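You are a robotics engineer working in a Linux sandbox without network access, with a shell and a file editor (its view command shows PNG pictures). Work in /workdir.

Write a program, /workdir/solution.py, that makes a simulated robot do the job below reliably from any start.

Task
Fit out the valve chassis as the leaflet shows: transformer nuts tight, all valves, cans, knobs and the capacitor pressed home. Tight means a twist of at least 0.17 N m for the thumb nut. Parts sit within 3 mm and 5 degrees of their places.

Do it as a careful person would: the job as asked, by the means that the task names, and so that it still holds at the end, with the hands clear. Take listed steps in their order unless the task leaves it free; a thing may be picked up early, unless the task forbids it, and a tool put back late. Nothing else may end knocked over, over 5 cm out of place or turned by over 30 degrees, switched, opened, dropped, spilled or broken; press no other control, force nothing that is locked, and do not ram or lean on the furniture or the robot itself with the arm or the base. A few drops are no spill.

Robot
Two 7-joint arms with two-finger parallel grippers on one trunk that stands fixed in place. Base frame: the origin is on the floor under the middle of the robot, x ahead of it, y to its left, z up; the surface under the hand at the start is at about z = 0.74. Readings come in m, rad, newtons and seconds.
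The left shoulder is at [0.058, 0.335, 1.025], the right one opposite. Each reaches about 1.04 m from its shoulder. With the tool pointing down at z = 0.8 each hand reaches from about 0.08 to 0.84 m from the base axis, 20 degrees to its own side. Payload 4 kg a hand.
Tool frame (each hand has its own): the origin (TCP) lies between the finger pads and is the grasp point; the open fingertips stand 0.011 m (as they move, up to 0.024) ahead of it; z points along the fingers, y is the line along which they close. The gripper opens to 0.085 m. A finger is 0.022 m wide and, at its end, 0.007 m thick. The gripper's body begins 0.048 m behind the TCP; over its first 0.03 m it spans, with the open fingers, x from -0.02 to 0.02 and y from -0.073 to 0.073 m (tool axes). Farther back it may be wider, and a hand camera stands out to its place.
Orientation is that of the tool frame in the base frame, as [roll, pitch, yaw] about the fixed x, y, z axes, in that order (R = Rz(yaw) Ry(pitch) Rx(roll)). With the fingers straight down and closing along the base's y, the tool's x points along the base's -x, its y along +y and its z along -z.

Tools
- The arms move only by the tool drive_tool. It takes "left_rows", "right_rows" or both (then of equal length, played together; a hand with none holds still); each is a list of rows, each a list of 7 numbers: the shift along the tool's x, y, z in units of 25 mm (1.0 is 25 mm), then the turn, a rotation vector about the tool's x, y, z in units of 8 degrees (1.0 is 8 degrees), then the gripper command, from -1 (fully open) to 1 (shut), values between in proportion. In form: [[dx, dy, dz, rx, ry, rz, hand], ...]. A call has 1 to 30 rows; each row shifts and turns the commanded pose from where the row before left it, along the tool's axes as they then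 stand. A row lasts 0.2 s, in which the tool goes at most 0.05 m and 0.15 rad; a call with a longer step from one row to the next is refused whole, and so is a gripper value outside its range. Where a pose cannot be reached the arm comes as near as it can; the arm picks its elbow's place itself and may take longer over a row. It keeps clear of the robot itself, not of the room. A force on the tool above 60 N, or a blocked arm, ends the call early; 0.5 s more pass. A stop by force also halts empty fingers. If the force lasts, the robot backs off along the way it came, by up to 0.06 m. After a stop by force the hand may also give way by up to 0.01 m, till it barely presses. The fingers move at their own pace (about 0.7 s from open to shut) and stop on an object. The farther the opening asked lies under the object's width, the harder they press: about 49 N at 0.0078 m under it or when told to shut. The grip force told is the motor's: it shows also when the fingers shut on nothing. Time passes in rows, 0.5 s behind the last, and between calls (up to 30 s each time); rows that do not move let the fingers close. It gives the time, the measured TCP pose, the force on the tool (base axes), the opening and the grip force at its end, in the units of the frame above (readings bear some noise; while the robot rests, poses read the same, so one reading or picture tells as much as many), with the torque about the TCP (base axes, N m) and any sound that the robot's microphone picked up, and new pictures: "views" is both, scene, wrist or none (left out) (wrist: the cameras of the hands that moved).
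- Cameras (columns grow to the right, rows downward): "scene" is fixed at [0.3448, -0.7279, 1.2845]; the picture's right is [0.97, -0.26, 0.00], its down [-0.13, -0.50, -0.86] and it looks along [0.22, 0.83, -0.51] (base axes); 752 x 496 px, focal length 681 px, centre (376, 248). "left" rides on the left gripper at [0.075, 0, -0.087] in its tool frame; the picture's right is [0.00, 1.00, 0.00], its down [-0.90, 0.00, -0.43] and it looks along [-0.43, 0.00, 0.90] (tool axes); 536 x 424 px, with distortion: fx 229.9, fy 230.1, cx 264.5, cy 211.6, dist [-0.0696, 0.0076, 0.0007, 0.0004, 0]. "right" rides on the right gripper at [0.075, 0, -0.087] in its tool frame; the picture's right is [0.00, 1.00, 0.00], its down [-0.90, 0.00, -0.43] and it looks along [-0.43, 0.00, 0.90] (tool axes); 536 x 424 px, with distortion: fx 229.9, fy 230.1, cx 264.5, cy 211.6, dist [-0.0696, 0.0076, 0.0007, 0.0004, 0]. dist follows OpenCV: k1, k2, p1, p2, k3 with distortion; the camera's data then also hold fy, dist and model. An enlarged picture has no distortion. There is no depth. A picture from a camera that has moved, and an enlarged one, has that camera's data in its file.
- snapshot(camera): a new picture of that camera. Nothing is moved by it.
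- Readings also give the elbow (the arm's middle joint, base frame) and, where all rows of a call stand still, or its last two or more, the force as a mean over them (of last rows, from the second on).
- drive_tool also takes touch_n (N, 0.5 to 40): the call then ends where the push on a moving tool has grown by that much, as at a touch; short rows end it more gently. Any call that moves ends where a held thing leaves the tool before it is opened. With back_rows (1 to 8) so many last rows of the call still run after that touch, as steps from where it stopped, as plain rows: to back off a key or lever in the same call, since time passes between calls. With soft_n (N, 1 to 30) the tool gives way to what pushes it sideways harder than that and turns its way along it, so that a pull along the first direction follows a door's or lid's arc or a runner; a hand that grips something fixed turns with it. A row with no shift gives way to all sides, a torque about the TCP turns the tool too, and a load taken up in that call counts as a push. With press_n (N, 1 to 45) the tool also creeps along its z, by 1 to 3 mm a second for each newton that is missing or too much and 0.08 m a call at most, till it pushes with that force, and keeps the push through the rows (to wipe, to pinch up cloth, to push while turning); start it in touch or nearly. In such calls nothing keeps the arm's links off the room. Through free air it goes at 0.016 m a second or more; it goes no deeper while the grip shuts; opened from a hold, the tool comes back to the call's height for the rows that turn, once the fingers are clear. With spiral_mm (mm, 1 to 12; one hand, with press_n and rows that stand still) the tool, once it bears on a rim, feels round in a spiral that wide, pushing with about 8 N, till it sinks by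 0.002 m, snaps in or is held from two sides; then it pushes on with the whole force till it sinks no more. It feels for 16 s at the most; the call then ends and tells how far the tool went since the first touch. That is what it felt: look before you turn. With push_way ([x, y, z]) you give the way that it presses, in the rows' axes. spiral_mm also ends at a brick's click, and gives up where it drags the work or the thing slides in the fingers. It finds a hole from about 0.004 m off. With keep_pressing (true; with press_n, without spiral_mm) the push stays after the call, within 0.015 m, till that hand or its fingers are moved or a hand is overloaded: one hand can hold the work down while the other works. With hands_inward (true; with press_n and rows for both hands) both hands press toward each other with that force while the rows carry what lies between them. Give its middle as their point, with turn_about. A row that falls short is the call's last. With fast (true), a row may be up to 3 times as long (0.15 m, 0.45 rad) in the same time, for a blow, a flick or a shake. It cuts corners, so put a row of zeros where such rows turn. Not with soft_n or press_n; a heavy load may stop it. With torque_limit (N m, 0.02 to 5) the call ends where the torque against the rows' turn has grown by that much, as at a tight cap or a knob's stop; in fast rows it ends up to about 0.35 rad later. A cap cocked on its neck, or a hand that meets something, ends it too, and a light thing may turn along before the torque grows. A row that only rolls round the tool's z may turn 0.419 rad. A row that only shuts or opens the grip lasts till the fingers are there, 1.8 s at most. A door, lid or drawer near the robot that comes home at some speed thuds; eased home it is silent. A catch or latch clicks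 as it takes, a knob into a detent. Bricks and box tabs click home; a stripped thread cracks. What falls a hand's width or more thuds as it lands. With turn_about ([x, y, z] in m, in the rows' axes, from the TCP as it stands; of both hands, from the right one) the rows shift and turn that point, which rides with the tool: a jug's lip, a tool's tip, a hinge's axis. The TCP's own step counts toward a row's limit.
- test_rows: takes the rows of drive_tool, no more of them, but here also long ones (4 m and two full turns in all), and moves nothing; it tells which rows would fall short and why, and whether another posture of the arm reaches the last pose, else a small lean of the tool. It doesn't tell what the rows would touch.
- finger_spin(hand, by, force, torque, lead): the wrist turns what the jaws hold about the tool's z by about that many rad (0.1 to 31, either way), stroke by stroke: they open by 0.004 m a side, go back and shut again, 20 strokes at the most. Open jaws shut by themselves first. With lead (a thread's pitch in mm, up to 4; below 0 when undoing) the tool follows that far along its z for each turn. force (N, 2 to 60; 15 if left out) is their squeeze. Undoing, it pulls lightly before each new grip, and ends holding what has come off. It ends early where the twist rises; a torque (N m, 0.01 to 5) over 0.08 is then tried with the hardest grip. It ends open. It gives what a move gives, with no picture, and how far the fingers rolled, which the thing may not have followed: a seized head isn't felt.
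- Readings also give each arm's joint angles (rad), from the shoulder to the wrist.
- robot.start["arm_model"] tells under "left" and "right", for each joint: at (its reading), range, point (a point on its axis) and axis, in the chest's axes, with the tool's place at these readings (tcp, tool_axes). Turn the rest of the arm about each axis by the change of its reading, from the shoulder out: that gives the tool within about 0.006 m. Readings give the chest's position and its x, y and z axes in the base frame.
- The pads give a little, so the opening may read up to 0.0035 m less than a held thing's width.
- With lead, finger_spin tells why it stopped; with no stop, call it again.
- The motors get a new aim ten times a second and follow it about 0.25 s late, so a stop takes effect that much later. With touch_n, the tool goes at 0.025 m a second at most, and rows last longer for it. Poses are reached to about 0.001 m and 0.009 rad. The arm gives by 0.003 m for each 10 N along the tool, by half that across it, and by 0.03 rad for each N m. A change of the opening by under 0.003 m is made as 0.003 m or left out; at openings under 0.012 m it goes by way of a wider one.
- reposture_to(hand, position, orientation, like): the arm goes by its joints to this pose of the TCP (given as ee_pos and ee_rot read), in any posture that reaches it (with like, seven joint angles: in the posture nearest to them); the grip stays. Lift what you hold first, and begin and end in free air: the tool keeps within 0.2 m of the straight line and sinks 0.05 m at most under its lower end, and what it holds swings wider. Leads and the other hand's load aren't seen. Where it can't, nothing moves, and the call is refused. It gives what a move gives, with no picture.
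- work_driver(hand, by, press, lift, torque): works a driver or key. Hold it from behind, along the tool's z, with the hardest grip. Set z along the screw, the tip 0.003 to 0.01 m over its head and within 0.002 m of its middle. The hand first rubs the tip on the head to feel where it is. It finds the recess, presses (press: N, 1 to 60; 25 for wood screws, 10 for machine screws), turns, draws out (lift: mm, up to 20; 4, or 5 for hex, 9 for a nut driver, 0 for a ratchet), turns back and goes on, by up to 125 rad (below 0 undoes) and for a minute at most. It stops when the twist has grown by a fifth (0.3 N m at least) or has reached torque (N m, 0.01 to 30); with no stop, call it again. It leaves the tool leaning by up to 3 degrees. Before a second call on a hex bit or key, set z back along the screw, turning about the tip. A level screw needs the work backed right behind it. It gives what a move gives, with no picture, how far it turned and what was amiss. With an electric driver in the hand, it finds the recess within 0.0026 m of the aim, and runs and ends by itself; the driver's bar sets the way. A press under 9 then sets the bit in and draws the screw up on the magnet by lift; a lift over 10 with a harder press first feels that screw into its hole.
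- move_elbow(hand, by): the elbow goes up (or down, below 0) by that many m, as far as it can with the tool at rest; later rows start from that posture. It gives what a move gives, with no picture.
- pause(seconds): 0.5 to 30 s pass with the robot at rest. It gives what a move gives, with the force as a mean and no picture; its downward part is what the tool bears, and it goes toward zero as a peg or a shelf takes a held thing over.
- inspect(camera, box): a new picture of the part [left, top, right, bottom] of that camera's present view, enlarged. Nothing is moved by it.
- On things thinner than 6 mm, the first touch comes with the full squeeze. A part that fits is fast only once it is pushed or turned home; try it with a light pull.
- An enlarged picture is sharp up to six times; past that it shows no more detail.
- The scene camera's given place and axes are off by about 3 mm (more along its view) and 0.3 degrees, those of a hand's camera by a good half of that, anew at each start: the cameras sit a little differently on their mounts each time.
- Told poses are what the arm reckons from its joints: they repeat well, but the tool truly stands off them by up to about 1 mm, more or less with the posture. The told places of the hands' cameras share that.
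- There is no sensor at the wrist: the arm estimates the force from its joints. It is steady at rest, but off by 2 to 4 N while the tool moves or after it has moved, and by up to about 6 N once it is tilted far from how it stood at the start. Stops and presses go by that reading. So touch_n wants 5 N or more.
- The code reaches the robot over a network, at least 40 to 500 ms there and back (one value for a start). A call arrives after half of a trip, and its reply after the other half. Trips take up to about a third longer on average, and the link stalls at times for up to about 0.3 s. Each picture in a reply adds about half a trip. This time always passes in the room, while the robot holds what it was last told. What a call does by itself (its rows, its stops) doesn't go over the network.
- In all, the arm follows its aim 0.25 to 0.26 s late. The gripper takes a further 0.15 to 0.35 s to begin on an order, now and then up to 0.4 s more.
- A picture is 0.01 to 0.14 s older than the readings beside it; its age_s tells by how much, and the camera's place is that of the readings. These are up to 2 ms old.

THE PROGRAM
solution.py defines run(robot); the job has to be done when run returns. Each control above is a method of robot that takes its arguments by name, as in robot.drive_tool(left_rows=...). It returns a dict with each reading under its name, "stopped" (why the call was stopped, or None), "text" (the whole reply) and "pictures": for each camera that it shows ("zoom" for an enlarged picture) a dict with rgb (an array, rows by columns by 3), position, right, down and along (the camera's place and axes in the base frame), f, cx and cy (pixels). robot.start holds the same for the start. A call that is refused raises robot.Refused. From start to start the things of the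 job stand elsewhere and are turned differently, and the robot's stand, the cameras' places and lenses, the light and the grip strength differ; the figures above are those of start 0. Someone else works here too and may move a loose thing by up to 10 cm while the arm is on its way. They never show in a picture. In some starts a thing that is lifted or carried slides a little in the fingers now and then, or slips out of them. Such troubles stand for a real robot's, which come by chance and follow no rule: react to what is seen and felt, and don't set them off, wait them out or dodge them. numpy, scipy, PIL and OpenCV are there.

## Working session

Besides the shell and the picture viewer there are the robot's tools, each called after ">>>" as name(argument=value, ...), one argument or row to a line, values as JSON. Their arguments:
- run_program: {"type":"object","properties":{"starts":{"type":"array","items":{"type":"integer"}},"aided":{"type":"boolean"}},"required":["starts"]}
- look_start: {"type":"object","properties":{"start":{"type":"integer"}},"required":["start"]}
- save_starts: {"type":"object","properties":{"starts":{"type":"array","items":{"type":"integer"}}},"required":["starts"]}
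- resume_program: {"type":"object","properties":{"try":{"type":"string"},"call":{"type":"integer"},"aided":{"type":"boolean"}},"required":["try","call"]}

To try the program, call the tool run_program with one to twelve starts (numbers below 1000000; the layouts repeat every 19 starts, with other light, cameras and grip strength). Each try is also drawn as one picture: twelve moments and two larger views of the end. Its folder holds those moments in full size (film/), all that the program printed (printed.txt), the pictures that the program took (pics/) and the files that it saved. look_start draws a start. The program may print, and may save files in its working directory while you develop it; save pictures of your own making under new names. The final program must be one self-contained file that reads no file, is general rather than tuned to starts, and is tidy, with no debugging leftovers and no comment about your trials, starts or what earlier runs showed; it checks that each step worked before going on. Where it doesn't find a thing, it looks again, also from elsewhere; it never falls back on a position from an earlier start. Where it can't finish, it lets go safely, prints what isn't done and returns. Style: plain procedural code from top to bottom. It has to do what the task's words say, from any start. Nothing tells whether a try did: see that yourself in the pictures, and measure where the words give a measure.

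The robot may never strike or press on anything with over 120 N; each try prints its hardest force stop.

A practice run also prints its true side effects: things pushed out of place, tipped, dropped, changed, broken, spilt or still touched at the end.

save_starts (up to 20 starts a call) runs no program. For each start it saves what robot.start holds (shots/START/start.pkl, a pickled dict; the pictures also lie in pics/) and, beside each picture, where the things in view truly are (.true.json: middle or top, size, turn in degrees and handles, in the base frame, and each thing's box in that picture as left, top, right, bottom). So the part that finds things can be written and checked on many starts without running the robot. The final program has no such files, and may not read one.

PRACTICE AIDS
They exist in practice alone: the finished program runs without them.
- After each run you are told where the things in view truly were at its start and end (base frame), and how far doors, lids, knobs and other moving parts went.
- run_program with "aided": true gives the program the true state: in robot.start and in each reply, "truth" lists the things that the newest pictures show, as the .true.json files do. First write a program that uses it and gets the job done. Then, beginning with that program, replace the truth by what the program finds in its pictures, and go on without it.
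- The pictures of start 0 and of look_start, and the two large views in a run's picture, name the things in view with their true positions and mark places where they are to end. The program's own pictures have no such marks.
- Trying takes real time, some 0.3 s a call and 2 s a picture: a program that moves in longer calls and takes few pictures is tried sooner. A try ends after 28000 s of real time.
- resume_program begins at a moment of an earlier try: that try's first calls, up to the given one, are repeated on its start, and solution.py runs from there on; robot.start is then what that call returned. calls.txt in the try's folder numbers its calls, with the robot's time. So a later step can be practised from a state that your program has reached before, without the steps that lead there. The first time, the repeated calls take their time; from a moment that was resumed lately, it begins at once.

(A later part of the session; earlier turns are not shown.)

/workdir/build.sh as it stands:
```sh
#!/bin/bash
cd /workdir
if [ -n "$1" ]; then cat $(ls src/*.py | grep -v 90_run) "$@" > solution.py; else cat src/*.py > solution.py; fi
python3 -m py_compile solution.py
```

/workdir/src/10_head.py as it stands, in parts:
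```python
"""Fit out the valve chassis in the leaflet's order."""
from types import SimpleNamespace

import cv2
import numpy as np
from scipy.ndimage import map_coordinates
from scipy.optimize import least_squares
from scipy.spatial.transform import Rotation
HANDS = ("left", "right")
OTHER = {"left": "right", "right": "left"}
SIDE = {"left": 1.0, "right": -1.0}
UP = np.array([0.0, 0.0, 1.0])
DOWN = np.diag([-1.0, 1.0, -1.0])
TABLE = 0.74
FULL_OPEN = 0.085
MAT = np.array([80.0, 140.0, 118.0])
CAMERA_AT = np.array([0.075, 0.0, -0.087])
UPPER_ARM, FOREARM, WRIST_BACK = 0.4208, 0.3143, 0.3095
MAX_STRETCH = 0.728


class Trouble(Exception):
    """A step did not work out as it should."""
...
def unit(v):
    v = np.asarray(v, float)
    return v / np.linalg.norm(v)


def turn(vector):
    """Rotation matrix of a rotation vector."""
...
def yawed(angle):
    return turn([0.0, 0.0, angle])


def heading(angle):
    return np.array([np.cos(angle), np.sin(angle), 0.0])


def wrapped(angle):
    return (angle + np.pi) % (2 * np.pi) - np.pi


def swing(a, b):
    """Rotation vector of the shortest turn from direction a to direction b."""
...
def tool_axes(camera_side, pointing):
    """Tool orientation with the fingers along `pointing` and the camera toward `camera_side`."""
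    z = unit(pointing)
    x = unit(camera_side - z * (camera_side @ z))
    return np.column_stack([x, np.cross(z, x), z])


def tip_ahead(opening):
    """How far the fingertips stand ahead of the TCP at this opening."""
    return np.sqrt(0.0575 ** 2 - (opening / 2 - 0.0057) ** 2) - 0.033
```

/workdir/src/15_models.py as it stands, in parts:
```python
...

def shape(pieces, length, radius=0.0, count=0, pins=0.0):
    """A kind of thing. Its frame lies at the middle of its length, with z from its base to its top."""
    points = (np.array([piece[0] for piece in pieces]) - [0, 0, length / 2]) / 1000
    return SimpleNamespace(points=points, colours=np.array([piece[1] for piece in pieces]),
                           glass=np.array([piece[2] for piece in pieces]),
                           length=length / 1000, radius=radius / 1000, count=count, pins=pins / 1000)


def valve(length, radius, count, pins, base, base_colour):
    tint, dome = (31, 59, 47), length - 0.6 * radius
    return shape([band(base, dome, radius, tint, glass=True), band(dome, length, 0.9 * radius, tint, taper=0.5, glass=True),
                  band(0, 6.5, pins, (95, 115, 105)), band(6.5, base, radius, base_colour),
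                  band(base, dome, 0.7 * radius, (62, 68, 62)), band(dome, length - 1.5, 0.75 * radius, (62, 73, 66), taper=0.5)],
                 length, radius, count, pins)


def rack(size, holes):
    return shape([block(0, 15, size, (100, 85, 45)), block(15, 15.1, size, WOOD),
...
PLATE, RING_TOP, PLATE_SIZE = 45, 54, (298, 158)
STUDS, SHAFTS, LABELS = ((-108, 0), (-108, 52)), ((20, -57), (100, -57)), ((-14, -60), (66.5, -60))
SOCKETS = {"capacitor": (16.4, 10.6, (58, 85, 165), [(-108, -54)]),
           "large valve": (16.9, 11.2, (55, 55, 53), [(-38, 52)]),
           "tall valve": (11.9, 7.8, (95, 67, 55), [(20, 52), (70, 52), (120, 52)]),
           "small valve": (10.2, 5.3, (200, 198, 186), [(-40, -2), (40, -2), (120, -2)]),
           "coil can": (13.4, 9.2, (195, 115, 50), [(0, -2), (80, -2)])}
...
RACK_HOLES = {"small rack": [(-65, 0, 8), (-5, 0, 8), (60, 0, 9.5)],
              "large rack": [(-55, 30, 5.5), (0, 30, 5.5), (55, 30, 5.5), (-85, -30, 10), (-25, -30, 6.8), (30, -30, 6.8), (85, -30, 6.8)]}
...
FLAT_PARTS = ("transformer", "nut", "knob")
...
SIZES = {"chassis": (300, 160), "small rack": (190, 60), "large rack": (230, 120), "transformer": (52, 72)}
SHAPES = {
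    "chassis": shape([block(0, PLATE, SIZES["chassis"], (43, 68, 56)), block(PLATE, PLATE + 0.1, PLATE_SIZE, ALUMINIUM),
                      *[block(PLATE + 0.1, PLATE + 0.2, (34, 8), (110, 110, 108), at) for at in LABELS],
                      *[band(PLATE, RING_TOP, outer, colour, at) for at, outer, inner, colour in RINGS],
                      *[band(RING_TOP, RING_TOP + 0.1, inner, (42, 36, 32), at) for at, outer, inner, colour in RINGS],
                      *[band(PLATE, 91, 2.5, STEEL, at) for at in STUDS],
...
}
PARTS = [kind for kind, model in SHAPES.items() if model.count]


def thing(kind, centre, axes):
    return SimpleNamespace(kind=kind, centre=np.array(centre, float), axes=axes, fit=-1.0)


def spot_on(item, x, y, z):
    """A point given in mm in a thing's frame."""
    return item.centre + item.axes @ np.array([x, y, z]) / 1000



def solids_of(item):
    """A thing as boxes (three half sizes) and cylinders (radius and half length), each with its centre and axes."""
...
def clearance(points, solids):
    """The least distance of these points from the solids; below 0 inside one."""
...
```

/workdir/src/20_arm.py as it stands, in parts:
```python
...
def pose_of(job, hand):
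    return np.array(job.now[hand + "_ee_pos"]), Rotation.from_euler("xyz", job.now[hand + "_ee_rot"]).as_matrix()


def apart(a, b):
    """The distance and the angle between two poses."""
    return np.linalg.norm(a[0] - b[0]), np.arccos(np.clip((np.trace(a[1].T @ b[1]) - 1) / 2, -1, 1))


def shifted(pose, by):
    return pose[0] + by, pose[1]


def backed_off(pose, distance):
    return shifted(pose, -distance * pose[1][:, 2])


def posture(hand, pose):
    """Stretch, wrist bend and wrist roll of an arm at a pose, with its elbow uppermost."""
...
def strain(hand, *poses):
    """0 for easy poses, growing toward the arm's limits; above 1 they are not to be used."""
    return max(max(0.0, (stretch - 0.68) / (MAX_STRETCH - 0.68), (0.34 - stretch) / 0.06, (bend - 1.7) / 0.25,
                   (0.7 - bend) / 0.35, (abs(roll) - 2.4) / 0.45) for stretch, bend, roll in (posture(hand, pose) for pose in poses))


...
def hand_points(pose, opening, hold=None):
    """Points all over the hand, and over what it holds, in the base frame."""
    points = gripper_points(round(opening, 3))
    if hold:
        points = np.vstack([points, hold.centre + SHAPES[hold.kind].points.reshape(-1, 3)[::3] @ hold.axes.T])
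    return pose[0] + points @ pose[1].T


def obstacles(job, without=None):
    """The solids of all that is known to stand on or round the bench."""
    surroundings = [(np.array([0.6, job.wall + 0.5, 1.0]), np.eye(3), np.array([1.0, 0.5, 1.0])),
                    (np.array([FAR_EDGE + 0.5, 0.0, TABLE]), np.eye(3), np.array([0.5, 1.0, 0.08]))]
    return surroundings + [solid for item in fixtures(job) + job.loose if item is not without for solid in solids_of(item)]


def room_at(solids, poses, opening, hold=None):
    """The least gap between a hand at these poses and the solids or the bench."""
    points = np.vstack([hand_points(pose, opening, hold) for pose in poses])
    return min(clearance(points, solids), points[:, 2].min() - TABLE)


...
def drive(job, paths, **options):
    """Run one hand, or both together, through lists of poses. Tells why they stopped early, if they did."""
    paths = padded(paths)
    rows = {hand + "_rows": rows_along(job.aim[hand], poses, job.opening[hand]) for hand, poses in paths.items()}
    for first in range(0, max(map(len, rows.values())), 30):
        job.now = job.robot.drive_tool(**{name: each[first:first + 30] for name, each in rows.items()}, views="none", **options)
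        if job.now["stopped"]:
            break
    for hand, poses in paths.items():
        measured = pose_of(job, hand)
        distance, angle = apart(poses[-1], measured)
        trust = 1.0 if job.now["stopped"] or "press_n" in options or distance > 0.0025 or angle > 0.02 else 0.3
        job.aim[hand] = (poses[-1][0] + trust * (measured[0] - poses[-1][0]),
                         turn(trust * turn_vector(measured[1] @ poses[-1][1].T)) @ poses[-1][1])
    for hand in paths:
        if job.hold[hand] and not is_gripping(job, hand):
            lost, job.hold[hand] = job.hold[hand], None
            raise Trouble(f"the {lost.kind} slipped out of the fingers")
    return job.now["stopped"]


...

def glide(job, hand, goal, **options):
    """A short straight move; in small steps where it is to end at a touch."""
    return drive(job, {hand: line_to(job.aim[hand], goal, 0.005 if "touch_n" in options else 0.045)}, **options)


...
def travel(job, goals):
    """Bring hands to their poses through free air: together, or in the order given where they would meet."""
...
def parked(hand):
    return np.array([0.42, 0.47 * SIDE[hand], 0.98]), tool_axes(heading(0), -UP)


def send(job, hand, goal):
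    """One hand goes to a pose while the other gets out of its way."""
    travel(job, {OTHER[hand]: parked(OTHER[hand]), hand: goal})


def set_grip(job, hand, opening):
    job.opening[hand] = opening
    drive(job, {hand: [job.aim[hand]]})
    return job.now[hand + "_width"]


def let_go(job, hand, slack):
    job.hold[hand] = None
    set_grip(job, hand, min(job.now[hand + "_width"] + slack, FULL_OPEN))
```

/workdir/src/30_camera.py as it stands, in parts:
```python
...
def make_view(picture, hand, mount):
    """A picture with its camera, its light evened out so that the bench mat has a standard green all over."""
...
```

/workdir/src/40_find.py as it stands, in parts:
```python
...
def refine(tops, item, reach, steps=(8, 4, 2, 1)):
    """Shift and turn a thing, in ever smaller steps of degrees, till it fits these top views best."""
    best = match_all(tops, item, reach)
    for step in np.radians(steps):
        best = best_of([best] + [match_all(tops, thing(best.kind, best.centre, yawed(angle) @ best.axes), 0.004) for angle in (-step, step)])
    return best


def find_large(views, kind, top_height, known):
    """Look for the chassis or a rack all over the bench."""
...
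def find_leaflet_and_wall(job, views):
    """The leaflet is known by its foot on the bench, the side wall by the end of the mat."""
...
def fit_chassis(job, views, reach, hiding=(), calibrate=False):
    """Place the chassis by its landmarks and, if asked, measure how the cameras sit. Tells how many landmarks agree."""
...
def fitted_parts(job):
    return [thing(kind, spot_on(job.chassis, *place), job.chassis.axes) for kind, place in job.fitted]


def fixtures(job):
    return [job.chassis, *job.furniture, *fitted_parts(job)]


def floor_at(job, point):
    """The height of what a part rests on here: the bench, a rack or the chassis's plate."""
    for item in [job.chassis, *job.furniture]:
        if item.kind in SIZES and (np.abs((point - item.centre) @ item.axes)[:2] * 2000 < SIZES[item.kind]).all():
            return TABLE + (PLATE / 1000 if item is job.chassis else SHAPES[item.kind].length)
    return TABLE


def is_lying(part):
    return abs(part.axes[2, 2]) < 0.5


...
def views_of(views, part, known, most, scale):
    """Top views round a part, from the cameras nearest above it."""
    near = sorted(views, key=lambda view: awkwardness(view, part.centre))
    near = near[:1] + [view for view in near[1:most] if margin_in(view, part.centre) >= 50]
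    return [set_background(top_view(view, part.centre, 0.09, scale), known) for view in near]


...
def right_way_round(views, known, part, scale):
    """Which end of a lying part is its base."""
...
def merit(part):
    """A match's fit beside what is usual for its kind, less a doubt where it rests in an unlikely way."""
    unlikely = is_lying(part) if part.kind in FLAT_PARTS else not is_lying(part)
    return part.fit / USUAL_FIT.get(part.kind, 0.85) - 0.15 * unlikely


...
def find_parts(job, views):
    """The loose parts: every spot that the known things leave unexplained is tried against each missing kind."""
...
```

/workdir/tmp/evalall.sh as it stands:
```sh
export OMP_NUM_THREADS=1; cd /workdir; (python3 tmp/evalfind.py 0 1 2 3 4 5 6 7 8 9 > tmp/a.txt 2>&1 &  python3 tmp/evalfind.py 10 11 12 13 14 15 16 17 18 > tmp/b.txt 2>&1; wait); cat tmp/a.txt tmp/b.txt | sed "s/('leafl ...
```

```bash
cd /workdir && python3 - <<'E'
p='/workdir/src/10_head.py';s=open(p).read()
s=s.replace("from types import SimpleNamespace\n","from functools import cache\nfrom itertools import product\nfrom types import SimpleNamespace\n").replace("from scipy.ndimage import map_coordinates\n","")
s=s.replace("DOWN = np.diag([-1.0, 1.0, -1.0])\nTABLE = 0.74\n","TABLE, FAR_EDGE = 0.74, 0.945\n")
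s=s.replace("CAMERA_AT = np.array([0.075, 0.0, -0.087])\n","""CAMERA_AT = np.array([0.075, 0.0, -0.087])
CAMERA_AXES = np.array([[0.0, -0.903, -0.43], [1.0, 0.0, 0.0], [0.0, -0.43, 0.903]])
SHOULDER = {hand: np.array([0.058, 0.335 * SIDE[hand], 1.025]) for hand in HANDS}
""")
s=s.replace('''def wrapped(angle):
    return (angle + np.pi) % (2 * np.pi) - np.pi


''','')
open(p,'w').write(s)
p='/workdir/src/20_arm.py';s=open(p).read()
a=s.index("    for hand in paths:\n        if job.hold[hand] and not");b=s.index("def glide(")
s=s[:a]+'''    for hand in HANDS:
        if job.hold[hand] and (job.now[hand + "_width"] < 0.008 or "left the tool" in (job.now["stopped"] or "")):
            raise Trouble(f"the {job.hold[hand].kind} slipped out of the fingers")
    return job.now["stopped"]


'''+s[b:]
open(p,'w').write(s)
p='/workdir/src/15_models.py';s=open(p).read()
s=s.replace("def shape(pieces, length, radius=0.0, count=0, pins=0.0):","def shape(pieces, length, radius=0.0, count=0, pins=0.0, dome=0.0):")
s=s.replace("count=count, pins=pins / 1000)","count=count, pins=pins / 1000, dome=dome / 1000)")
s=s.replace("length, radius, count, pins)\n\n\ndef rack","length, radius, count, pins, dome=radius)\n\n\ndef rack")
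s=s.replace("PARTS = [kind for kind, model in SHAPES.items() if model.count]\n",'''PARTS = [kind for kind, model in SHAPES.items() if model.count]

# The leaflet's steps: each kind with its places on the chassis and the height of its base there.
LEAFLET = [("transformer", [(-108, 26)], PLATE), ("nut", STUDS, 80),
           *[(kind, SOCKETS[kind][3], 47.5) for kind in ("capacitor", "large valve", "tall valve", "small valve")],
           ("screening can", SOCKETS["small valve"][3], PLATE), ("coil can", SOCKETS["coil can"][3], 47.5), ("knob", SHAFTS, 49)]
STEPS = [(kind, (*at, base + 500 * SHAPES[kind].length)) for kind, places, base in LEAFLET for at in places]
''')
open(p,'w').write(s)
p='/workdir/src/40_find.py';s=open(p).read()
s=s.replace('''def fixtures(job):
    return [job.chassis, *job.furniture, *fitted_parts(job)]''','''def fixtures(job):
    return [job.chassis, *job.furniture, *fitted_parts(job)] if job.chassis else []''')
open(p,'w').write(s)
E
cat > src/50_look.py <<'E'

# ---------------------------------------------------------------- looking

def look(job, hand, point):
    """An enlarged picture round a point."""
    position, axes = pose_of(job, hand)
    local = ((point - position) @ axes - CAMERA_AT) @ CAMERA_AXES
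    column, row = np.clip(local[:2] / local[2] * 230 + [264, 212], [134, 106], [402, 318]).astype(int).tolist()
    reply = job.robot.inspect(camera=hand, box=[column - 134, row - 106, column + 134, row + 106])
    return make_view(reply["pictures"]["zoom"], hand, job.mount[hand])


def viewpoint(hand, spot, distance, roll=0.0):
    """A pose from which the hand's camera sees a spot past the fingers, as nearly from above as the arm allows."""
    outward = unit((spot - SHOULDER[hand]) * [1, 1, 0])
    poses = []
    for lean in np.radians([0, 7, 14, 21, 28, 35]):
        axes = turn(lean * np.cross(outward, UP)) @ tool_axes(yawed(roll) @ outward, -UP)
        poses.append((spot - axes @ (distance * unit([-0.12, 0, 1]) + CAMERA_AT), axes))
    return min(poses, key=lambda pose: max(strain(hand, pose), 0.8))


def sweep(job):
    """Pictures of the whole bench, taken with both hands, from other spots each time."""
    offset = np.array([(0, 0, 0), (0.04, -0.06, 0), (-0.03, 0.04, 0)][job.sweeps % 3])
    job.sweeps += 1
    views = []
    for i, y in enumerate((0.55, 0.35, 0.15)):
        for x in (0.42, 0.62, 0.82)[::(-1) ** i]:
            spots = {"left": np.array([x, min(y + offset[1], 0.55), TABLE]) + offset * [1, 0, 0], "right": np.array([x, y - 0.6, TABLE]) + offset}
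            travel(job, {hand: viewpoint(hand, spots[hand], 0.36) for hand in HANDS})
            views += [look(job, hand, spots[hand]) for hand in HANDS]
    return views


def calibration_views(job):
    """The chassis seen by each hand with its wrist rolled both ways, which shows how the camera sits."""
    views = []
    for hand in HANDS:
        spot = min((spot_on(job.chassis, x, 0, PLATE) for x in (-40, 40)), key=lambda spot: np.linalg.norm(spot - SHOULDER[hand]))
        for roll in (1.9, -1.9):
            send(job, hand, viewpoint(hand, spot, 0.27, roll))
            views.append(look(job, hand, spot))
    return views


def survey(job):
    """Find the chassis, what stands round it and all loose parts anew."""
    for hand in HANDS:
        job.hold[hand], job.opening[hand] = None, 0.06
    views = sweep(job)
    if not job.chassis or fit_chassis(job, views, 0.008) < 10:
        earlier, job.chassis = job.chassis, find_large(views, "chassis", PLATE / 1000, [])
        if fit_chassis(job, views, 0.008) < 6:
            job.chassis = earlier
            raise Trouble("the chassis is not to be seen")
    job.furniture = find_leaflet_and_wall(job, views)
    if not job.calibrated:
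        views += calibration_views(job)
        for reach in (0.008, 0.003):
            job.calibrated = fit_chassis(job, views, reach, calibrate=True) > 15
    for kind in RACK_HOLES:
        rack_found = find_large(views, kind, SHAPES[kind].length, fixtures(job))
        job.furniture += [rack_found] * (rack_found.fit > 0.5)
    job.loose, job.views = find_parts(job, views), views


def look_closely(job, hand, part):
    """Check a part from just above it, and correct its place, its turn and which end is which."""
    view = look(job, hand, part.centre)
    known = fixtures(job) + [other for other in job.loose if other is not part]
    tops = views_of([view], part, known, 1, 1500)
    turns = (6, 3, 1.5, 0.7) if is_lying(part) or part.kind == "transformer" else ()
    found = refine(tops, part, 0.015, turns)
    if merit(found) < (0.55 if is_lying(part) or part.kind in FLAT_PARTS else 0.2):
        raise Trouble(f"the {part.kind} is no longer where it was")
    found = refine(tops, right_way_round([view] + job.views, known, found, 1500), 0.005, turns[2:])
    part.centre, part.axes = found.centre, found.axes

E
cat > src/60_plan.py <<'E'

# ---------------------------------------------------------------- choosing grasps

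def hold_of(part, pose):
    """A part's place in the frame of the tool that takes it; round parts get their y along the jaws."""
    position, axes = pose
    own = part.axes
    if part.kind != "transformer" and abs(axes[:, 1] @ own[:, 2]) < 0.5:
        own = tool_axes(np.cross(axes[:, 1], own[:, 2]), own[:, 2])
    return thing(part.kind, (part.centre - position) @ axes, axes.T @ own)


def carrying(hold, centre, axes):
    """The tool pose that puts a held part at this place."""
    tool = axes @ hold.axes.T
    return centre - tool @ hold.centre, tool


def carried(hold, pose):
    return thing(hold.kind, pose[0] + pose[1] @ hold.centre, pose[1] @ hold.axes)


def grip_lines(part):
    """Where the jaws can close on a part: a cost, the point between them, their direction and the part's width there."""
    model, axis = SHAPES[part.kind], part.axes[:, 2]
    if part.kind == "transformer":
        return [(2.0 * i, part.centre, sign * part.axes[:, i], SIZES["transformer"][i] / 1000) for i in (0, 1) for sign in (1, -1)]
    if not is_lying(part):
        point = part.centre + UP * (model.length / 2 - model.dome - 0.003)
        return [(0.0, point, heading(angle), 2 * model.radius) for angle in np.radians(np.arange(0, 360, 20))]
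    across = np.cross(UP, axis)
    near_base = model.length / 2 if part.kind in FLAT_PARTS else max(model.length - model.dome - 0.041, 0.01)
    places = {0.0: near_base, 0.7: near_base + 0.007, 1.0: max(near_base - 0.012, 0.009), 1.2: model.length / 2, 1.5: model.length - model.dome - 0.008}
    lines = [(cost, part.centre + (place - model.length / 2) * axis, sign * across, 2 * model.radius) for cost, place in places.items() for sign in (1, -1)]
    if model.length < FULL_OPEN - 0.008:
        lines += [(3.0 + 150 * abs(aside), part.centre + aside * across, sign * axis, model.length) for aside in (0, -0.005, 0.005) for sign in (1, -1)]
    return lines


def grasps(job, part):
    """The ways to take a part that keep the fingertips off what it rests on, the plainest first."""
    floor, ways = floor_at(job, part.centre), []
    for cost, point, closing, width in grip_lines(part):
        rolls = (0, -12, 12, -22, 22) if is_lying(part) and abs(closing @ part.axes[:, 2]) < 0.5 else (0,)
        for roll, pitch, slack in product(rolls, (0, -15, 15, -30, 30, -45, 45), (0.014, 0.007)):
            axes = tool_axes(np.cross(UP, closing), -UP) @ turn([np.radians(roll), 0, 0]) @ turn([0, np.radians(pitch), 0])
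            opening = min(width + slack, FULL_OPEN)
            droop = 0.011 * abs(axes[2, 0]) + (opening / 2 + 0.008) * abs(axes[2, 1])
            deep, raised = (min((point[2] - floor - gap - droop) / -axes[2, 2], 0.015) for gap in (0.0015, 0.0045))
            for depth, shallow in ((deep, 0.0), (0.004, 1.0)) if is_lying(part) else ((raised, 0.0), (deep, 0.5)):
                if depth >= 0.003 and depth <= deep:
                    pose = point + axes[:, 2] * (depth - tip_ahead(width)), axes
                    total = cost + abs(pitch) / 25 + abs(roll) / 8 + shallow + (slack < 0.01)
                    ways.append(SimpleNamespace(cost=total, pose=pose, opening=opening, width=width))
    return sorted(ways, key=lambda way: way.cost)


def crowding(room):
    return np.inf if room < 0.0015 else 4 * max(0.0, 1 - room / 0.006)


def effort(hand, *poses):
    load = strain(hand, *poses)
    return np.inf if load > 1 else 2 * load


def hover_rise(job, kind, place):
    """How far above its place a part has to be to pass over all that stands on the chassis."""
    highest = max([91] + [z + 500 * SHAPES[other].length for other, (_, _, z) in job.fitted])
    return (highest + 16 - place[2]) / 1000 + SHAPES[kind].length / 2


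def best_placing(job, hand, hold, place):
    """The best turn, about the upright, in which a held part can be brought home; and its cost."""
    best = np.inf, None
    if hold.axes[2, 2] > (-0.999 if hold.kind == "nut" else -0.85 if hold.kind == "transformer" else -0.9):
        return best
    solids, rise = obstacles(job), hover_rise(job, hold.kind, place)
    opening = 2 * SHAPES[hold.kind].radius + 0.008 if abs(hold.axes[1, 1]) < 0.5 or hold.kind != "transformer" else 0.08
    for angle in np.radians(np.arange(0, 360, 180 if hold.kind == "transformer" else 15)):
        pose = carrying(hold, spot_on(job.chassis, *place), job.chassis.axes @ yawed(angle))
        cost = effort(hand, pose, shifted(pose, rise * UP)) + 0.2 * abs(posture(hand, pose)[2])
        if cost < best[0]:
            cost += crowding(clearance(hand_points(pose, opening), solids) - 0.001)
            best = min(best, (cost, angle), key=lambda option: option[0])
    return best


def best_receiving(job, hand, kind, taken, place):
    """The best hold from above, on a part whose lower `taken` metres lie in the other hand; and its cost."""
    model, best = SHAPES[kind], (np.inf, None)
    for lean, grip in product(np.radians([0, -8, 8, -16, 16, -24, 24]), (0.026, 0.018)):
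        tips = 0.0045 if kind in FLAT_PARTS else max(model.length - model.dome - grip, taken + 0.011 * abs(np.sin(lean)))
        held = model.length - model.dome - tips
        cost = 10 * abs(lean) + 120 * (0.026 - held)
        if cost < best[0] and held > 0.008:
            axes = turn([0, np.pi + lean, 0])
            hold = thing(kind, UP * (tip_ahead(2 * model.radius) - 0.008) + axes[:, 2] * (model.length / 2 - tips - 0.008), axes)
            best = min(best, (cost + best_placing(job, hand, hold, place)[0], hold), key=lambda option: option[0])
    return best


def onward(job, hand, hold, place, memo):
    """What can follow a grasp: its cost, and the hold for the other hand if the part is to be handed over."""
    slope, model = hold.axes[2, 2], SHAPES[hold.kind]
    if hold.kind != "transformer" and -0.05 < slope < 0.75 and abs(hold.axes[1, 2]) < 0.5:
        crossing = model.length / 2 - hold.centre[0] / hold.axes[0, 2]
        key = hand, round(crossing + 0.015 + 0.01 * slope, 3)
        if key not in memo:
            memo[key] = best_receiving(job, OTHER[hand], hold.kind, key[1], place)
        return 1 + memo[key][0], memo[key][1]
    key = hand, *np.round(hold.centre, 3), *np.round(hold.axes.ravel(), 2)
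    if key not in memo:
        memo[key] = best_placing(job, hand, hold, place)[0]
    return memo[key], None


def plan_pick(job, part, place):
    """The best hand and grasp for a part. Where none leads on to `place`, the part is to be put aside first."""
    floor = floor_at(job, part.centre)
    solids = [solid for solid in obstacles(job, part) if clearance(part.centre[None], [solid]) < 0.25
              and abs(solid[0][2] + solid[2][-1] - floor) > 0.001]
    best, memo = SimpleNamespace(cost=np.inf), {}
    for way in grasps(job, part):
        for hand in HANDS if way.cost < best.cost else ():
            hover = backed_off(way.pose, 0.065)
            distance, angle = apart(job.aim[hand], hover)
            cost = way.cost + effort(hand, way.pose, hover, shifted(way.pose, 0.025 * UP)) + min(8 * distance + 4 * angle, 1.0) + 0.1 * angle
            if cost < best.cost:
                hold = hold_of(part, way.pose)
                further, receiving = onward(job, hand, hold, place, memo) if place else (np.inf, None)
                cost += min(further, DETOUR)
            if cost < best.cost:
                cost += crowding(clearance(hand_points(way.pose, way.opening), solids))
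            if cost < best.cost:
                best = SimpleNamespace(cost=cost, part=part, hand=hand, way=way, hover=hover, hold=hold, receiving=receiving, aside=further > DETOUR)
    return best


def plan_handover(job, giver, receiving):
    """Poses for both hands, in a V low over the free bench, and the direction of the part's top there."""
    hold, taker, solids = job.hold[giver], OTHER[giver], obstacles(job)
    rise = np.pi / 4 - np.arcsin(hold.axes[2, 2]) / 2
    axes = tool_axes(np.cross([1.0, 0, 0], [0, SIDE[taker] * np.cos(rise), np.sin(rise)]), [0, SIDE[taker] * np.cos(rise), np.sin(rise)])
    opening, options = 2 * SHAPES[hold.kind].radius + 0.02, []
    for x, y, z in product((0.37, 0.43, 0.49, 0.55, 0.61), np.arange(-0.35, 0.31, 0.05), (0.82, 0.86, 0.9, 0.95)):
        centre = np.array([x, y, z])
        giving = min((carrying(hold, centre, axes @ yawed(angle)) for angle in (0, np.pi)), key=lambda pose: pose[1][2, 2])
        taking = max((carrying(receiving, centre, axes @ yawed(angle)) for angle in (np.pi / 2, -np.pi / 2)), key=lambda pose: pose[1][0, 0])
        below = clearance(np.array([[x, y, TABLE + 0.01]]), solids_of(job.chassis)[:1])
        cost = (effort(giver, giving) + effort(taker, taking, shifted(taking, 0.05 * axes[:, 2])) + 10 * z + 25 * max(0.1 - below, 0)
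                + 10 * max(0.43 - x, 0) + 2 * np.linalg.norm(centre - job.aim[giver][0]))
        options.append((cost, giving, taking))
    for cost, giving, taking in sorted(options, key=lambda option: option[0]):
        if cost < np.inf and min(room_at(solids, [giving], opening, hold), room_at(solids, [taking], opening)) > 0.02:
            return giving, taking, axes[:, 2]
    raise Trouble("there is no room to hand the part over")


def plan_aside(job, hand, axes, pickers):
    """A pose that sets the held part down in the open, resting as `axes` say, in easy reach of one of the `pickers`."""
    hold, solids, options = job.hold[hand], obstacles(job), []
    model = SHAPES[hold.kind]
    height = TABLE + (model.radius if abs(axes[2, 2]) < 0.5 else model.length / 2)
    for x, y in product(np.arange(0.34, 0.72, 0.03), np.arange(-0.42, 0.55, 0.03)):
        centre = np.array([x, y, height])
        free = clearance(np.array([[x, y, TABLE + 0.01]]), solids) - model.length / 2
        stretch = min(abs(np.linalg.norm((centre - SHOULDER[picker])[:2]) - 0.51) for picker in pickers)
        cost = 100 * max(0.05 - free, 0) + 100 * max(stretch - 0.15, 0) + 2 * np.linalg.norm(centre - job.aim[hand][0])
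        for angle in np.radians(np.arange(0, 360, 45)) if free > 0.015 else ():
            pose = carrying(hold, centre, yawed(angle) @ axes)
            options.append((cost + effort(hand, pose, shifted(pose, 0.05 * UP)) + 0.2 * apart(job.aim[hand], pose)[1], pose))
    for cost, pose in sorted(options, key=lambda option: option[0]):
        if cost < np.inf and clearance(hand_points(pose, min(job.now[hand + "_width"] + 0.014, FULL_OPEN)), solids) > 0.008:
            return pose
    raise Trouble("there is no room to put the part down")


def pickers_for(job, kind, place):
    """The hands that can take a part from a handy spot and get it to its place."""
    if kind in FLAT_PARTS:
        hold = thing(kind, UP * (0.0285 - SHAPES[kind].length / 2), turn([0, np.pi, 0]) @ yawed(np.pi / 2 * (kind == "transformer")))
        costs = {hand: best_placing(job, hand, hold, place)[0] for hand in HANDS}
    else:
        costs = {hand: best_receiving(job, OTHER[hand], kind, 0.025, place)[0] for hand in HANDS}
    return [hand for hand in HANDS if costs[hand] <= min(costs.values()) + 2]

E
cat > src/70_act.py <<'E'

# ---------------------------------------------------------------- handling parts

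def heard(job, sound):
    return sound in job.now.get("heard", "")


def close_on(job, hand, width):
    """Shut the jaws and check that they hold something of this width."""
    if not -0.004 < set_grip(job, hand, 0.0) - width < 0.0015:
        let_go(job, hand, max(width + 0.01 - job.now[hand + "_width"], 0.006))
        glide(job, hand, backed_off(job.aim[hand], 0.05))
        raise Trouble("the jaws did not close on the part as expected")


def feel_toward(job, hand, goal, force=10):
    """Go gently to a pose; if something is in the way, back out."""
    start = job.aim[hand]
    if glide(job, hand, goal, touch_n=force) and apart(job.aim[hand], goal)[0] > 0.004:
        glide(job, hand, start)
        raise Trouble("something is in the way of the fingers")


def pick(job, plan, place):
    """Look at the part from above its grasp, choose the grasp again by what is seen, and lift the part."""
    part = plan.part
    for _ in range(4):
        job.opening[plan.hand] = plan.way.opening
        send(job, plan.hand, plan.hover)
        look_closely(job, plan.hand, part)
        plan = plan_pick(job, part, place)
        if plan.cost == np.inf:
            raise Trouble(f"there is no room for the fingers round the {part.kind}")
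        if np.max(np.divide(apart(job.aim[plan.hand], plan.hover), (0.025, 0.3))) < 1:
            break
    else:
        raise Trouble(f"the {part.kind} looks different each time")
    hand, pose = plan.hand, plan.way.pose
    job.opening[hand] = plan.way.opening
    glide(job, hand, backed_off(pose, 0.035))
    feel_toward(job, hand, pose)
    close_on(job, hand, plan.way.width)
    job.hold[hand], job.loose = plan.hold, [other for other in job.loose if other is not part]
    glide(job, hand, shifted(pose, 0.025 * UP))
    return plan


def put_aside(job, hand, axes, pickers):
    """Set the held part down on the bench."""
    hold, pose = job.hold[hand], plan_aside(job, hand, axes, pickers)
    send(job, hand, shifted(pose, 0.03 * UP))
    glide(job, hand, shifted(pose, -0.001 * UP), touch_n=8)
    let_go(job, hand, 0.014)
    job.loose.append(carried(hold, pose))
    glide(job, hand, shifted(pose, 0.05 * UP))


def hand_over(job, giver, receiving):
    """The other hand takes the part over its top. Both pairs of jaws centre it, one across the other."""
    taker, model = OTHER[giver], SHAPES[receiving.kind]
    giving, taking, top = plan_handover(job, giver, receiving)
    job.opening[taker] = 2 * model.radius + 0.015
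    travel(job, {giver: giving, taker: shifted(taking, (model.dome + 0.04) * top)})
    feel_toward(job, taker, taking)
    close_on(job, taker, 2 * model.radius)
    let_go(job, giver, 0.02)
    job.hold[taker] = receiving
    glide(job, giver, backed_off(giving, 0.06))


def approach(job, hand, place):
    """Carry the held part over its place and measure the chassis from there. Gives the tool's pose with the part home."""
    hold = job.hold[hand]
    rise = hover_rise(job, hold.kind, place) * UP
    for _ in range(3):
        angle = best_placing(job, hand, hold, place)[1]
        if angle is None:
            raise Trouble(f"the place of the {hold.kind} is out of reach")
        planned = carrying(hold, spot_on(job.chassis, *place), job.chassis.axes @ yawed(angle))
        send(job, hand, shifted(planned, rise))
        view = look(job, hand, spot_on(job.chassis, *place[:2], PLATE))
        if fit_chassis(job, [view], 0.008, [carried(hold, pose_of(job, hand))]) < 2:
            find_chassis_again(job, hand)
            continue
        home = carrying(hold, spot_on(job.chassis, *place), job.chassis.axes @ yawed(angle))
        glide(job, hand, shifted(home, rise))
        return home
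    raise Trouble("the chassis is not where it was")


def height_above(job, hand, home):
    return job.now[hand + "_ee_pos"][2] - home[0][2]


def lower(job, hand, home, entry, force):
    """Go down till the part, which may first touch `entry` above its home, bears on something."""
    glide(job, hand, shifted(home, (entry + 0.012) * UP))
    glide(job, hand, shifted(home, -0.006 * UP), touch_n=force)


def press(job, hand, force, rows=3, **options):
    """Push straight down. Tells whether something snapped in."""
    drive(job, {hand: [job.aim[hand]] * rows}, press_n=force, push_way=(-job.aim[hand][1][2]).tolist(), **options)
    return heard(job, "snap")


def withdraw(job, hand, rise):
    """Go straight up from where the tool stands."""
    start = job.aim[hand]
    drive(job, {hand: [shifted(start, height * UP) for height in np.linspace(0.045, max(rise, 0.046), 3)]})


def seat_transformer(job, hand, home):
    lower(job, hand, home, 0.046, 12)
    for _ in range(3):
        if height_above(job, hand, home) > 0.012:
            press(job, hand, 10, spiral_mm=3)
            glide(job, hand, (np.r_[job.aim[hand][0][:2], home[0][2] - 0.006], home[1]), touch_n=14)
    if height_above(job, hand, home) > 0.012:
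        raise Trouble("the transformer does not go over its studs")
    let_go(job, hand, 0.01)


def screw_on_nut(job, hand, home):
    lower(job, hand, home, 0.011, 6)
    if height_above(job, hand, home) > 0.009:
        press(job, hand, 8, spiral_mm=3)
    start, job.hold[hand] = height_above(job, hand, home), None
    for _ in range(8):
        job.now = job.robot.finger_spin(hand=hand, by=20, force=15, torque=0.25, lead=0.8)
        job.aim[hand], job.opening[hand] = pose_of(job, hand), job.now[hand + "_width"]
        if job.now["stopped"]:
            break
    if "twist" not in (job.now["stopped"] or "") or start - height_above(job, hand, home) < 0.002:
        raise Trouble("the nut did not run down its stud")


def press_home(job, hand, home, kind):
    entry = {"screening can": 0.054, "knob": 0.012}.get(kind, 0.0065)
    lower(job, hand, home, entry, 6)
    snapped = heard(job, "snap") or press(job, hand, 28, spiral_mm=4) or press(job, hand, 36, rows=4)
    if not snapped and height_above(job, hand, home) > 0.003:
        raise Trouble(f"the {kind} does not go in")
    let_go(job, hand, 0.008)


def install(job, hand, place):
    kind = job.hold[hand].kind
    home = approach(job, hand, place)
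    rise = hover_rise(job, kind, place)
    if kind == "transformer":
        seat_transformer(job, hand, home)
    elif kind == "nut":
        screw_on_nut(job, hand, home)
    else:
        press_home(job, hand, home, kind)
    job.fitted.append((kind, place))
    withdraw(job, hand, rise)

E
cat > src/90_run.py <<'E'

# ---------------------------------------------------------------- the job

def choose_pick(job, kind, place):
    """The easiest part of this kind, or else a neighbour that has to go first; and the place that it is meant for."""
    parts = [part for part in job.loose if part.kind == kind]
    if not parts:
        raise Trouble(f"no loose {kind} is to be seen")
    plan = min((plan_pick(job, part, place) for part in parts), key=lambda plan: plan.cost)
    if plan.cost < np.inf:
        return plan, place
    neighbours = sorted(job.loose, key=lambda other: min(np.linalg.norm(other.centre - part.centre) for part in parts))
    for other in neighbours[len(parts):len(parts) + 3]:
        plan = plan_pick(job, other, None)
        if plan.cost < np.inf:
            return plan, None
    raise Trouble(f"there is no room for the fingers round the {kind}")


def fit_part(job, kind, place):
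    """Fetch a part of this kind, by way of a handier spot if need be, and fit it at its place."""
    for _ in range(5):
        plan = pick(job, *choose_pick(job, kind, place))
        if plan.aside:
            put_aside(job, plan.hand, carried(plan.hold, plan.way.pose).axes, pickers_for(job, kind, place))
            continue
        if plan.receiving:
            hand_over(job, plan.hand, plan.receiving)
        return install(job, OTHER[plan.hand] if plan.receiving else plan.hand, place)
    raise Trouble(f"no grasp brings the {kind} to its place")


def free_hands(job):
    """Lift the hands clear and put down whatever they still hold."""
    for hand in HANDS:
        hold = job.hold[hand]
        if job.now[hand + "_width"] < 0.008 or "left the tool" in (job.now["stopped"] or ""):
            hold = job.hold[hand] = None
        if hold:
            withdraw(job, hand, 0.06)
            axes = carried(hold, job.aim[hand]).axes
            put_aside(job, hand, axes, HANDS)


def run(robot):
    job = SimpleNamespace(robot=robot, now=robot.start, chassis=None, furniture=[], loose=[], fitted=[], views=[], wall=0.67,
                          sweeps=0, calibrated=False, mount={hand: np.zeros(6) for hand in HANDS},
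                          hold=dict.fromkeys(HANDS), opening=dict.fromkeys(HANDS, FULL_OPEN))
    job.aim = {hand: pose_of(job, hand) for hand in HANDS}
    unsure, setbacks = True, 0
    while len(job.fitted) < len(STEPS) and setbacks < 6:
        try:
            if unsure:
                free_hands(job)
                survey(job)
            fit_part(job, *STEPS[len(job.fitted)])
            unsure, setbacks = False, 0
        except (Trouble, robot.Refused) as trouble:
            print(f"Setback: {trouble}.")
            unsure, setbacks = True, setbacks + 1
    free_hands(job)
    travel(job, {hand: parked(hand) for hand in HANDS})
    for kind, _ in STEPS[len(job.fitted):]:
        print(f"Not done: {kind}.")
E
sed -i 's/^MAX_STRETCH = 0.728/MAX_STRETCH = 0.728\nDETOUR = 12.0/' src/10_head.py; ./build.sh; wc -l solution.py; bash tmp/evalall.sh | grep -v "a 1[78]" | cut -c1-150
```

```text
1289 solution.py
0 0.94 [33, 31] [-0.7 -0. ] 0.0 furn [(large, 0.97), (small, 0.95)] wall 0.794 t [ 2.8  1.1  6.3 10.9] N 18  [(nut, 0.94, 1), (knob, 0.88, 1), (nut, 0
1 0.96 [26, 27] [-0.8  0.9] 0.2 furn [(large, 0.97), (small, 0.96)] wall 0.792 t [ 2.5  1.   6.8 12.4] N 18  [(nut, 0.94, 1), (knob, 0.92, 1), (nut, 0
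2 0.95 [38, 37] [-0.4  0.7] 0.0 furn [(large, 0.97), (small, 0.96)] wall 0.774 t [ 2.8  1.   7.4 11.7] N 18  [(knob, 0.93, 1), (nut, 0.87, 1), (nut, 0
3 0.94 [36, 37] [ 1.8 -0.7] 0.5 furn [(large, 0.97), (small, 0.97)] wall 0.674 t [2.5 1.1 6.4 8.9] N 18  [(nut, 0.91, 1), (knob, 0.86, 1), (nut, 0.84,
4 0.94 [20, 19] [-0.4 -1.6] -0.1 furn [(large, 0.98), (small, 0.96)] wall 0.77 t [ 2.4  0.9  6.7 10.5] N 18
5 0.94 [26, 25] [-0.5  0.2] -0.5 furn [(large, 0.93), (small, 0.95)] wall 0.79 t [ 3.2  0.9  6.1 16.4] N 18
   small valve [ 0.57   -0.307   0.7495] -> tall valve d 64.4 a 41 fit 0.43
   tall valve [0.726 0.161 0.751] -> small valve d 11.6 a 2 fit 0.64
6 0.94 [36, 36] [-1.5  0.9] 0.1 furn [(large, 0.98), (small, 0.96)] wall 0.676 t [ 2.9  1.   6.8 14. ] N 18
7 0.94 [27, 28] [-0.3  1. ] 0.3 furn [(large, 0.99), (small, 0.97)] wall 0.794 t [ 3.2  1.2  7.7 16.4] N 18  [(knob, 0.93, 1), (nut, 0.9, 1), (nut, 0.
8 0.95 [44, 40] [-2.5  1.6] 0.0 furn [(large, 0.96), (small, 0.96)] wall 0.676 t [ 3.3  1.3  8.7 10.5] N 18  [(nut, 0.91, 1), (knob, 0.9, 1), (nut, 0.
9 0.95 [30, 33] [ 2.1 -0.5] 0.2 furn [(large, 0.97), (small, 0.96)] wall 0.77 t [ 3.4  1.6 10.2 15.4] N 18
10 0.94 [29, 29] [0.2 0. ] 0.2 furn [(large, 0.98), (small, 0.97)] wall 0.772 t [3.5 1.2 6.8 9.3] N 18  [(nut, 0.91, 1), (knob, 0.9, 1), (nut, 0.85, 1
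11 0.93 [35, 36] [-1.8 -1.2] 0.3 furn [(large, 0.95), (small, 0.95)] wall 0.77 t [ 2.6  1.1  6.5 10.9] N 18
12 0.95 [36, 32] [-1.3  0.6] 0.1 furn [(large, 0.96), (small, 0.95)] wall 0.724 t [ 2.6  1.   6.4 10.6] N 18  [(nut, 0.92, 1), (knob, 0.9, 1), (nut, 0
13 0.94 [42, 45] [-0.8  0.1] 0.0 furn [(large, 0.97), (small, 0.96)] wall 0.674 t [2.6 1.  6.4 8.1] N 18
14 0.92 [28, 31] [ 0. -0.] 0.1 furn [(large, 0.98), (small, 0.97)] wall 0.79 t [ 2.6  1.   6.7 15.1] N 18
   screening can [ 0.699 -0.123  0.769] -> tall valve d 105.6 a 90 fit 0.76  [(knob, 0.93, 1), (nut, 0.92, 1), (nut, 0.89, 1), (screening can, 0.32, 0
15 0.93 [38, 35] [-2.   1.7] -0.1 furn [(large, 0.97), (small, 0.96)] wall 0.774 t [2.9 1.  6.4 9.8] N 18
   small valve [ 0.675  -0.144   0.7495] -> small valve d 4.2 a 6 fit 0.43
16 0.94 [27, 27] [-2.1  0.5] -0.2 furn [(large, 0.98), (small, 0.95)] wall 0.79 t [ 2.9  1.2  7.3 21.5] N 18
   transformer [0.756 0.637 0.758] -> coil can d 13.8 a 90 fit 0.79
   coil can [0.677 0.523 0.753] -> transformer d 11.0 a 90 fit 0.33  [(nut, 0.89, 1), (knob, 0.88, 1), (nut, 0.77, 1)]
17 0.94 [28, 27] [-2.6  1.4] -0.4 furn [(large, 0.98), (small, 0.96)] wall 0.772 t [ 3.3  1.2  7.8 10. ] N 18
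18 0.93 [36, 35] [-0.4  1.8] -0.2 furn [(large, 0.98), (small, 0.96)] wall 0.678 t [ 2.4  1.1  7.3 13.8] N 18
   tall valve [ 0.68  -0.335  0.785] -> small valve d 86.9 a 90 fit 0.70
```

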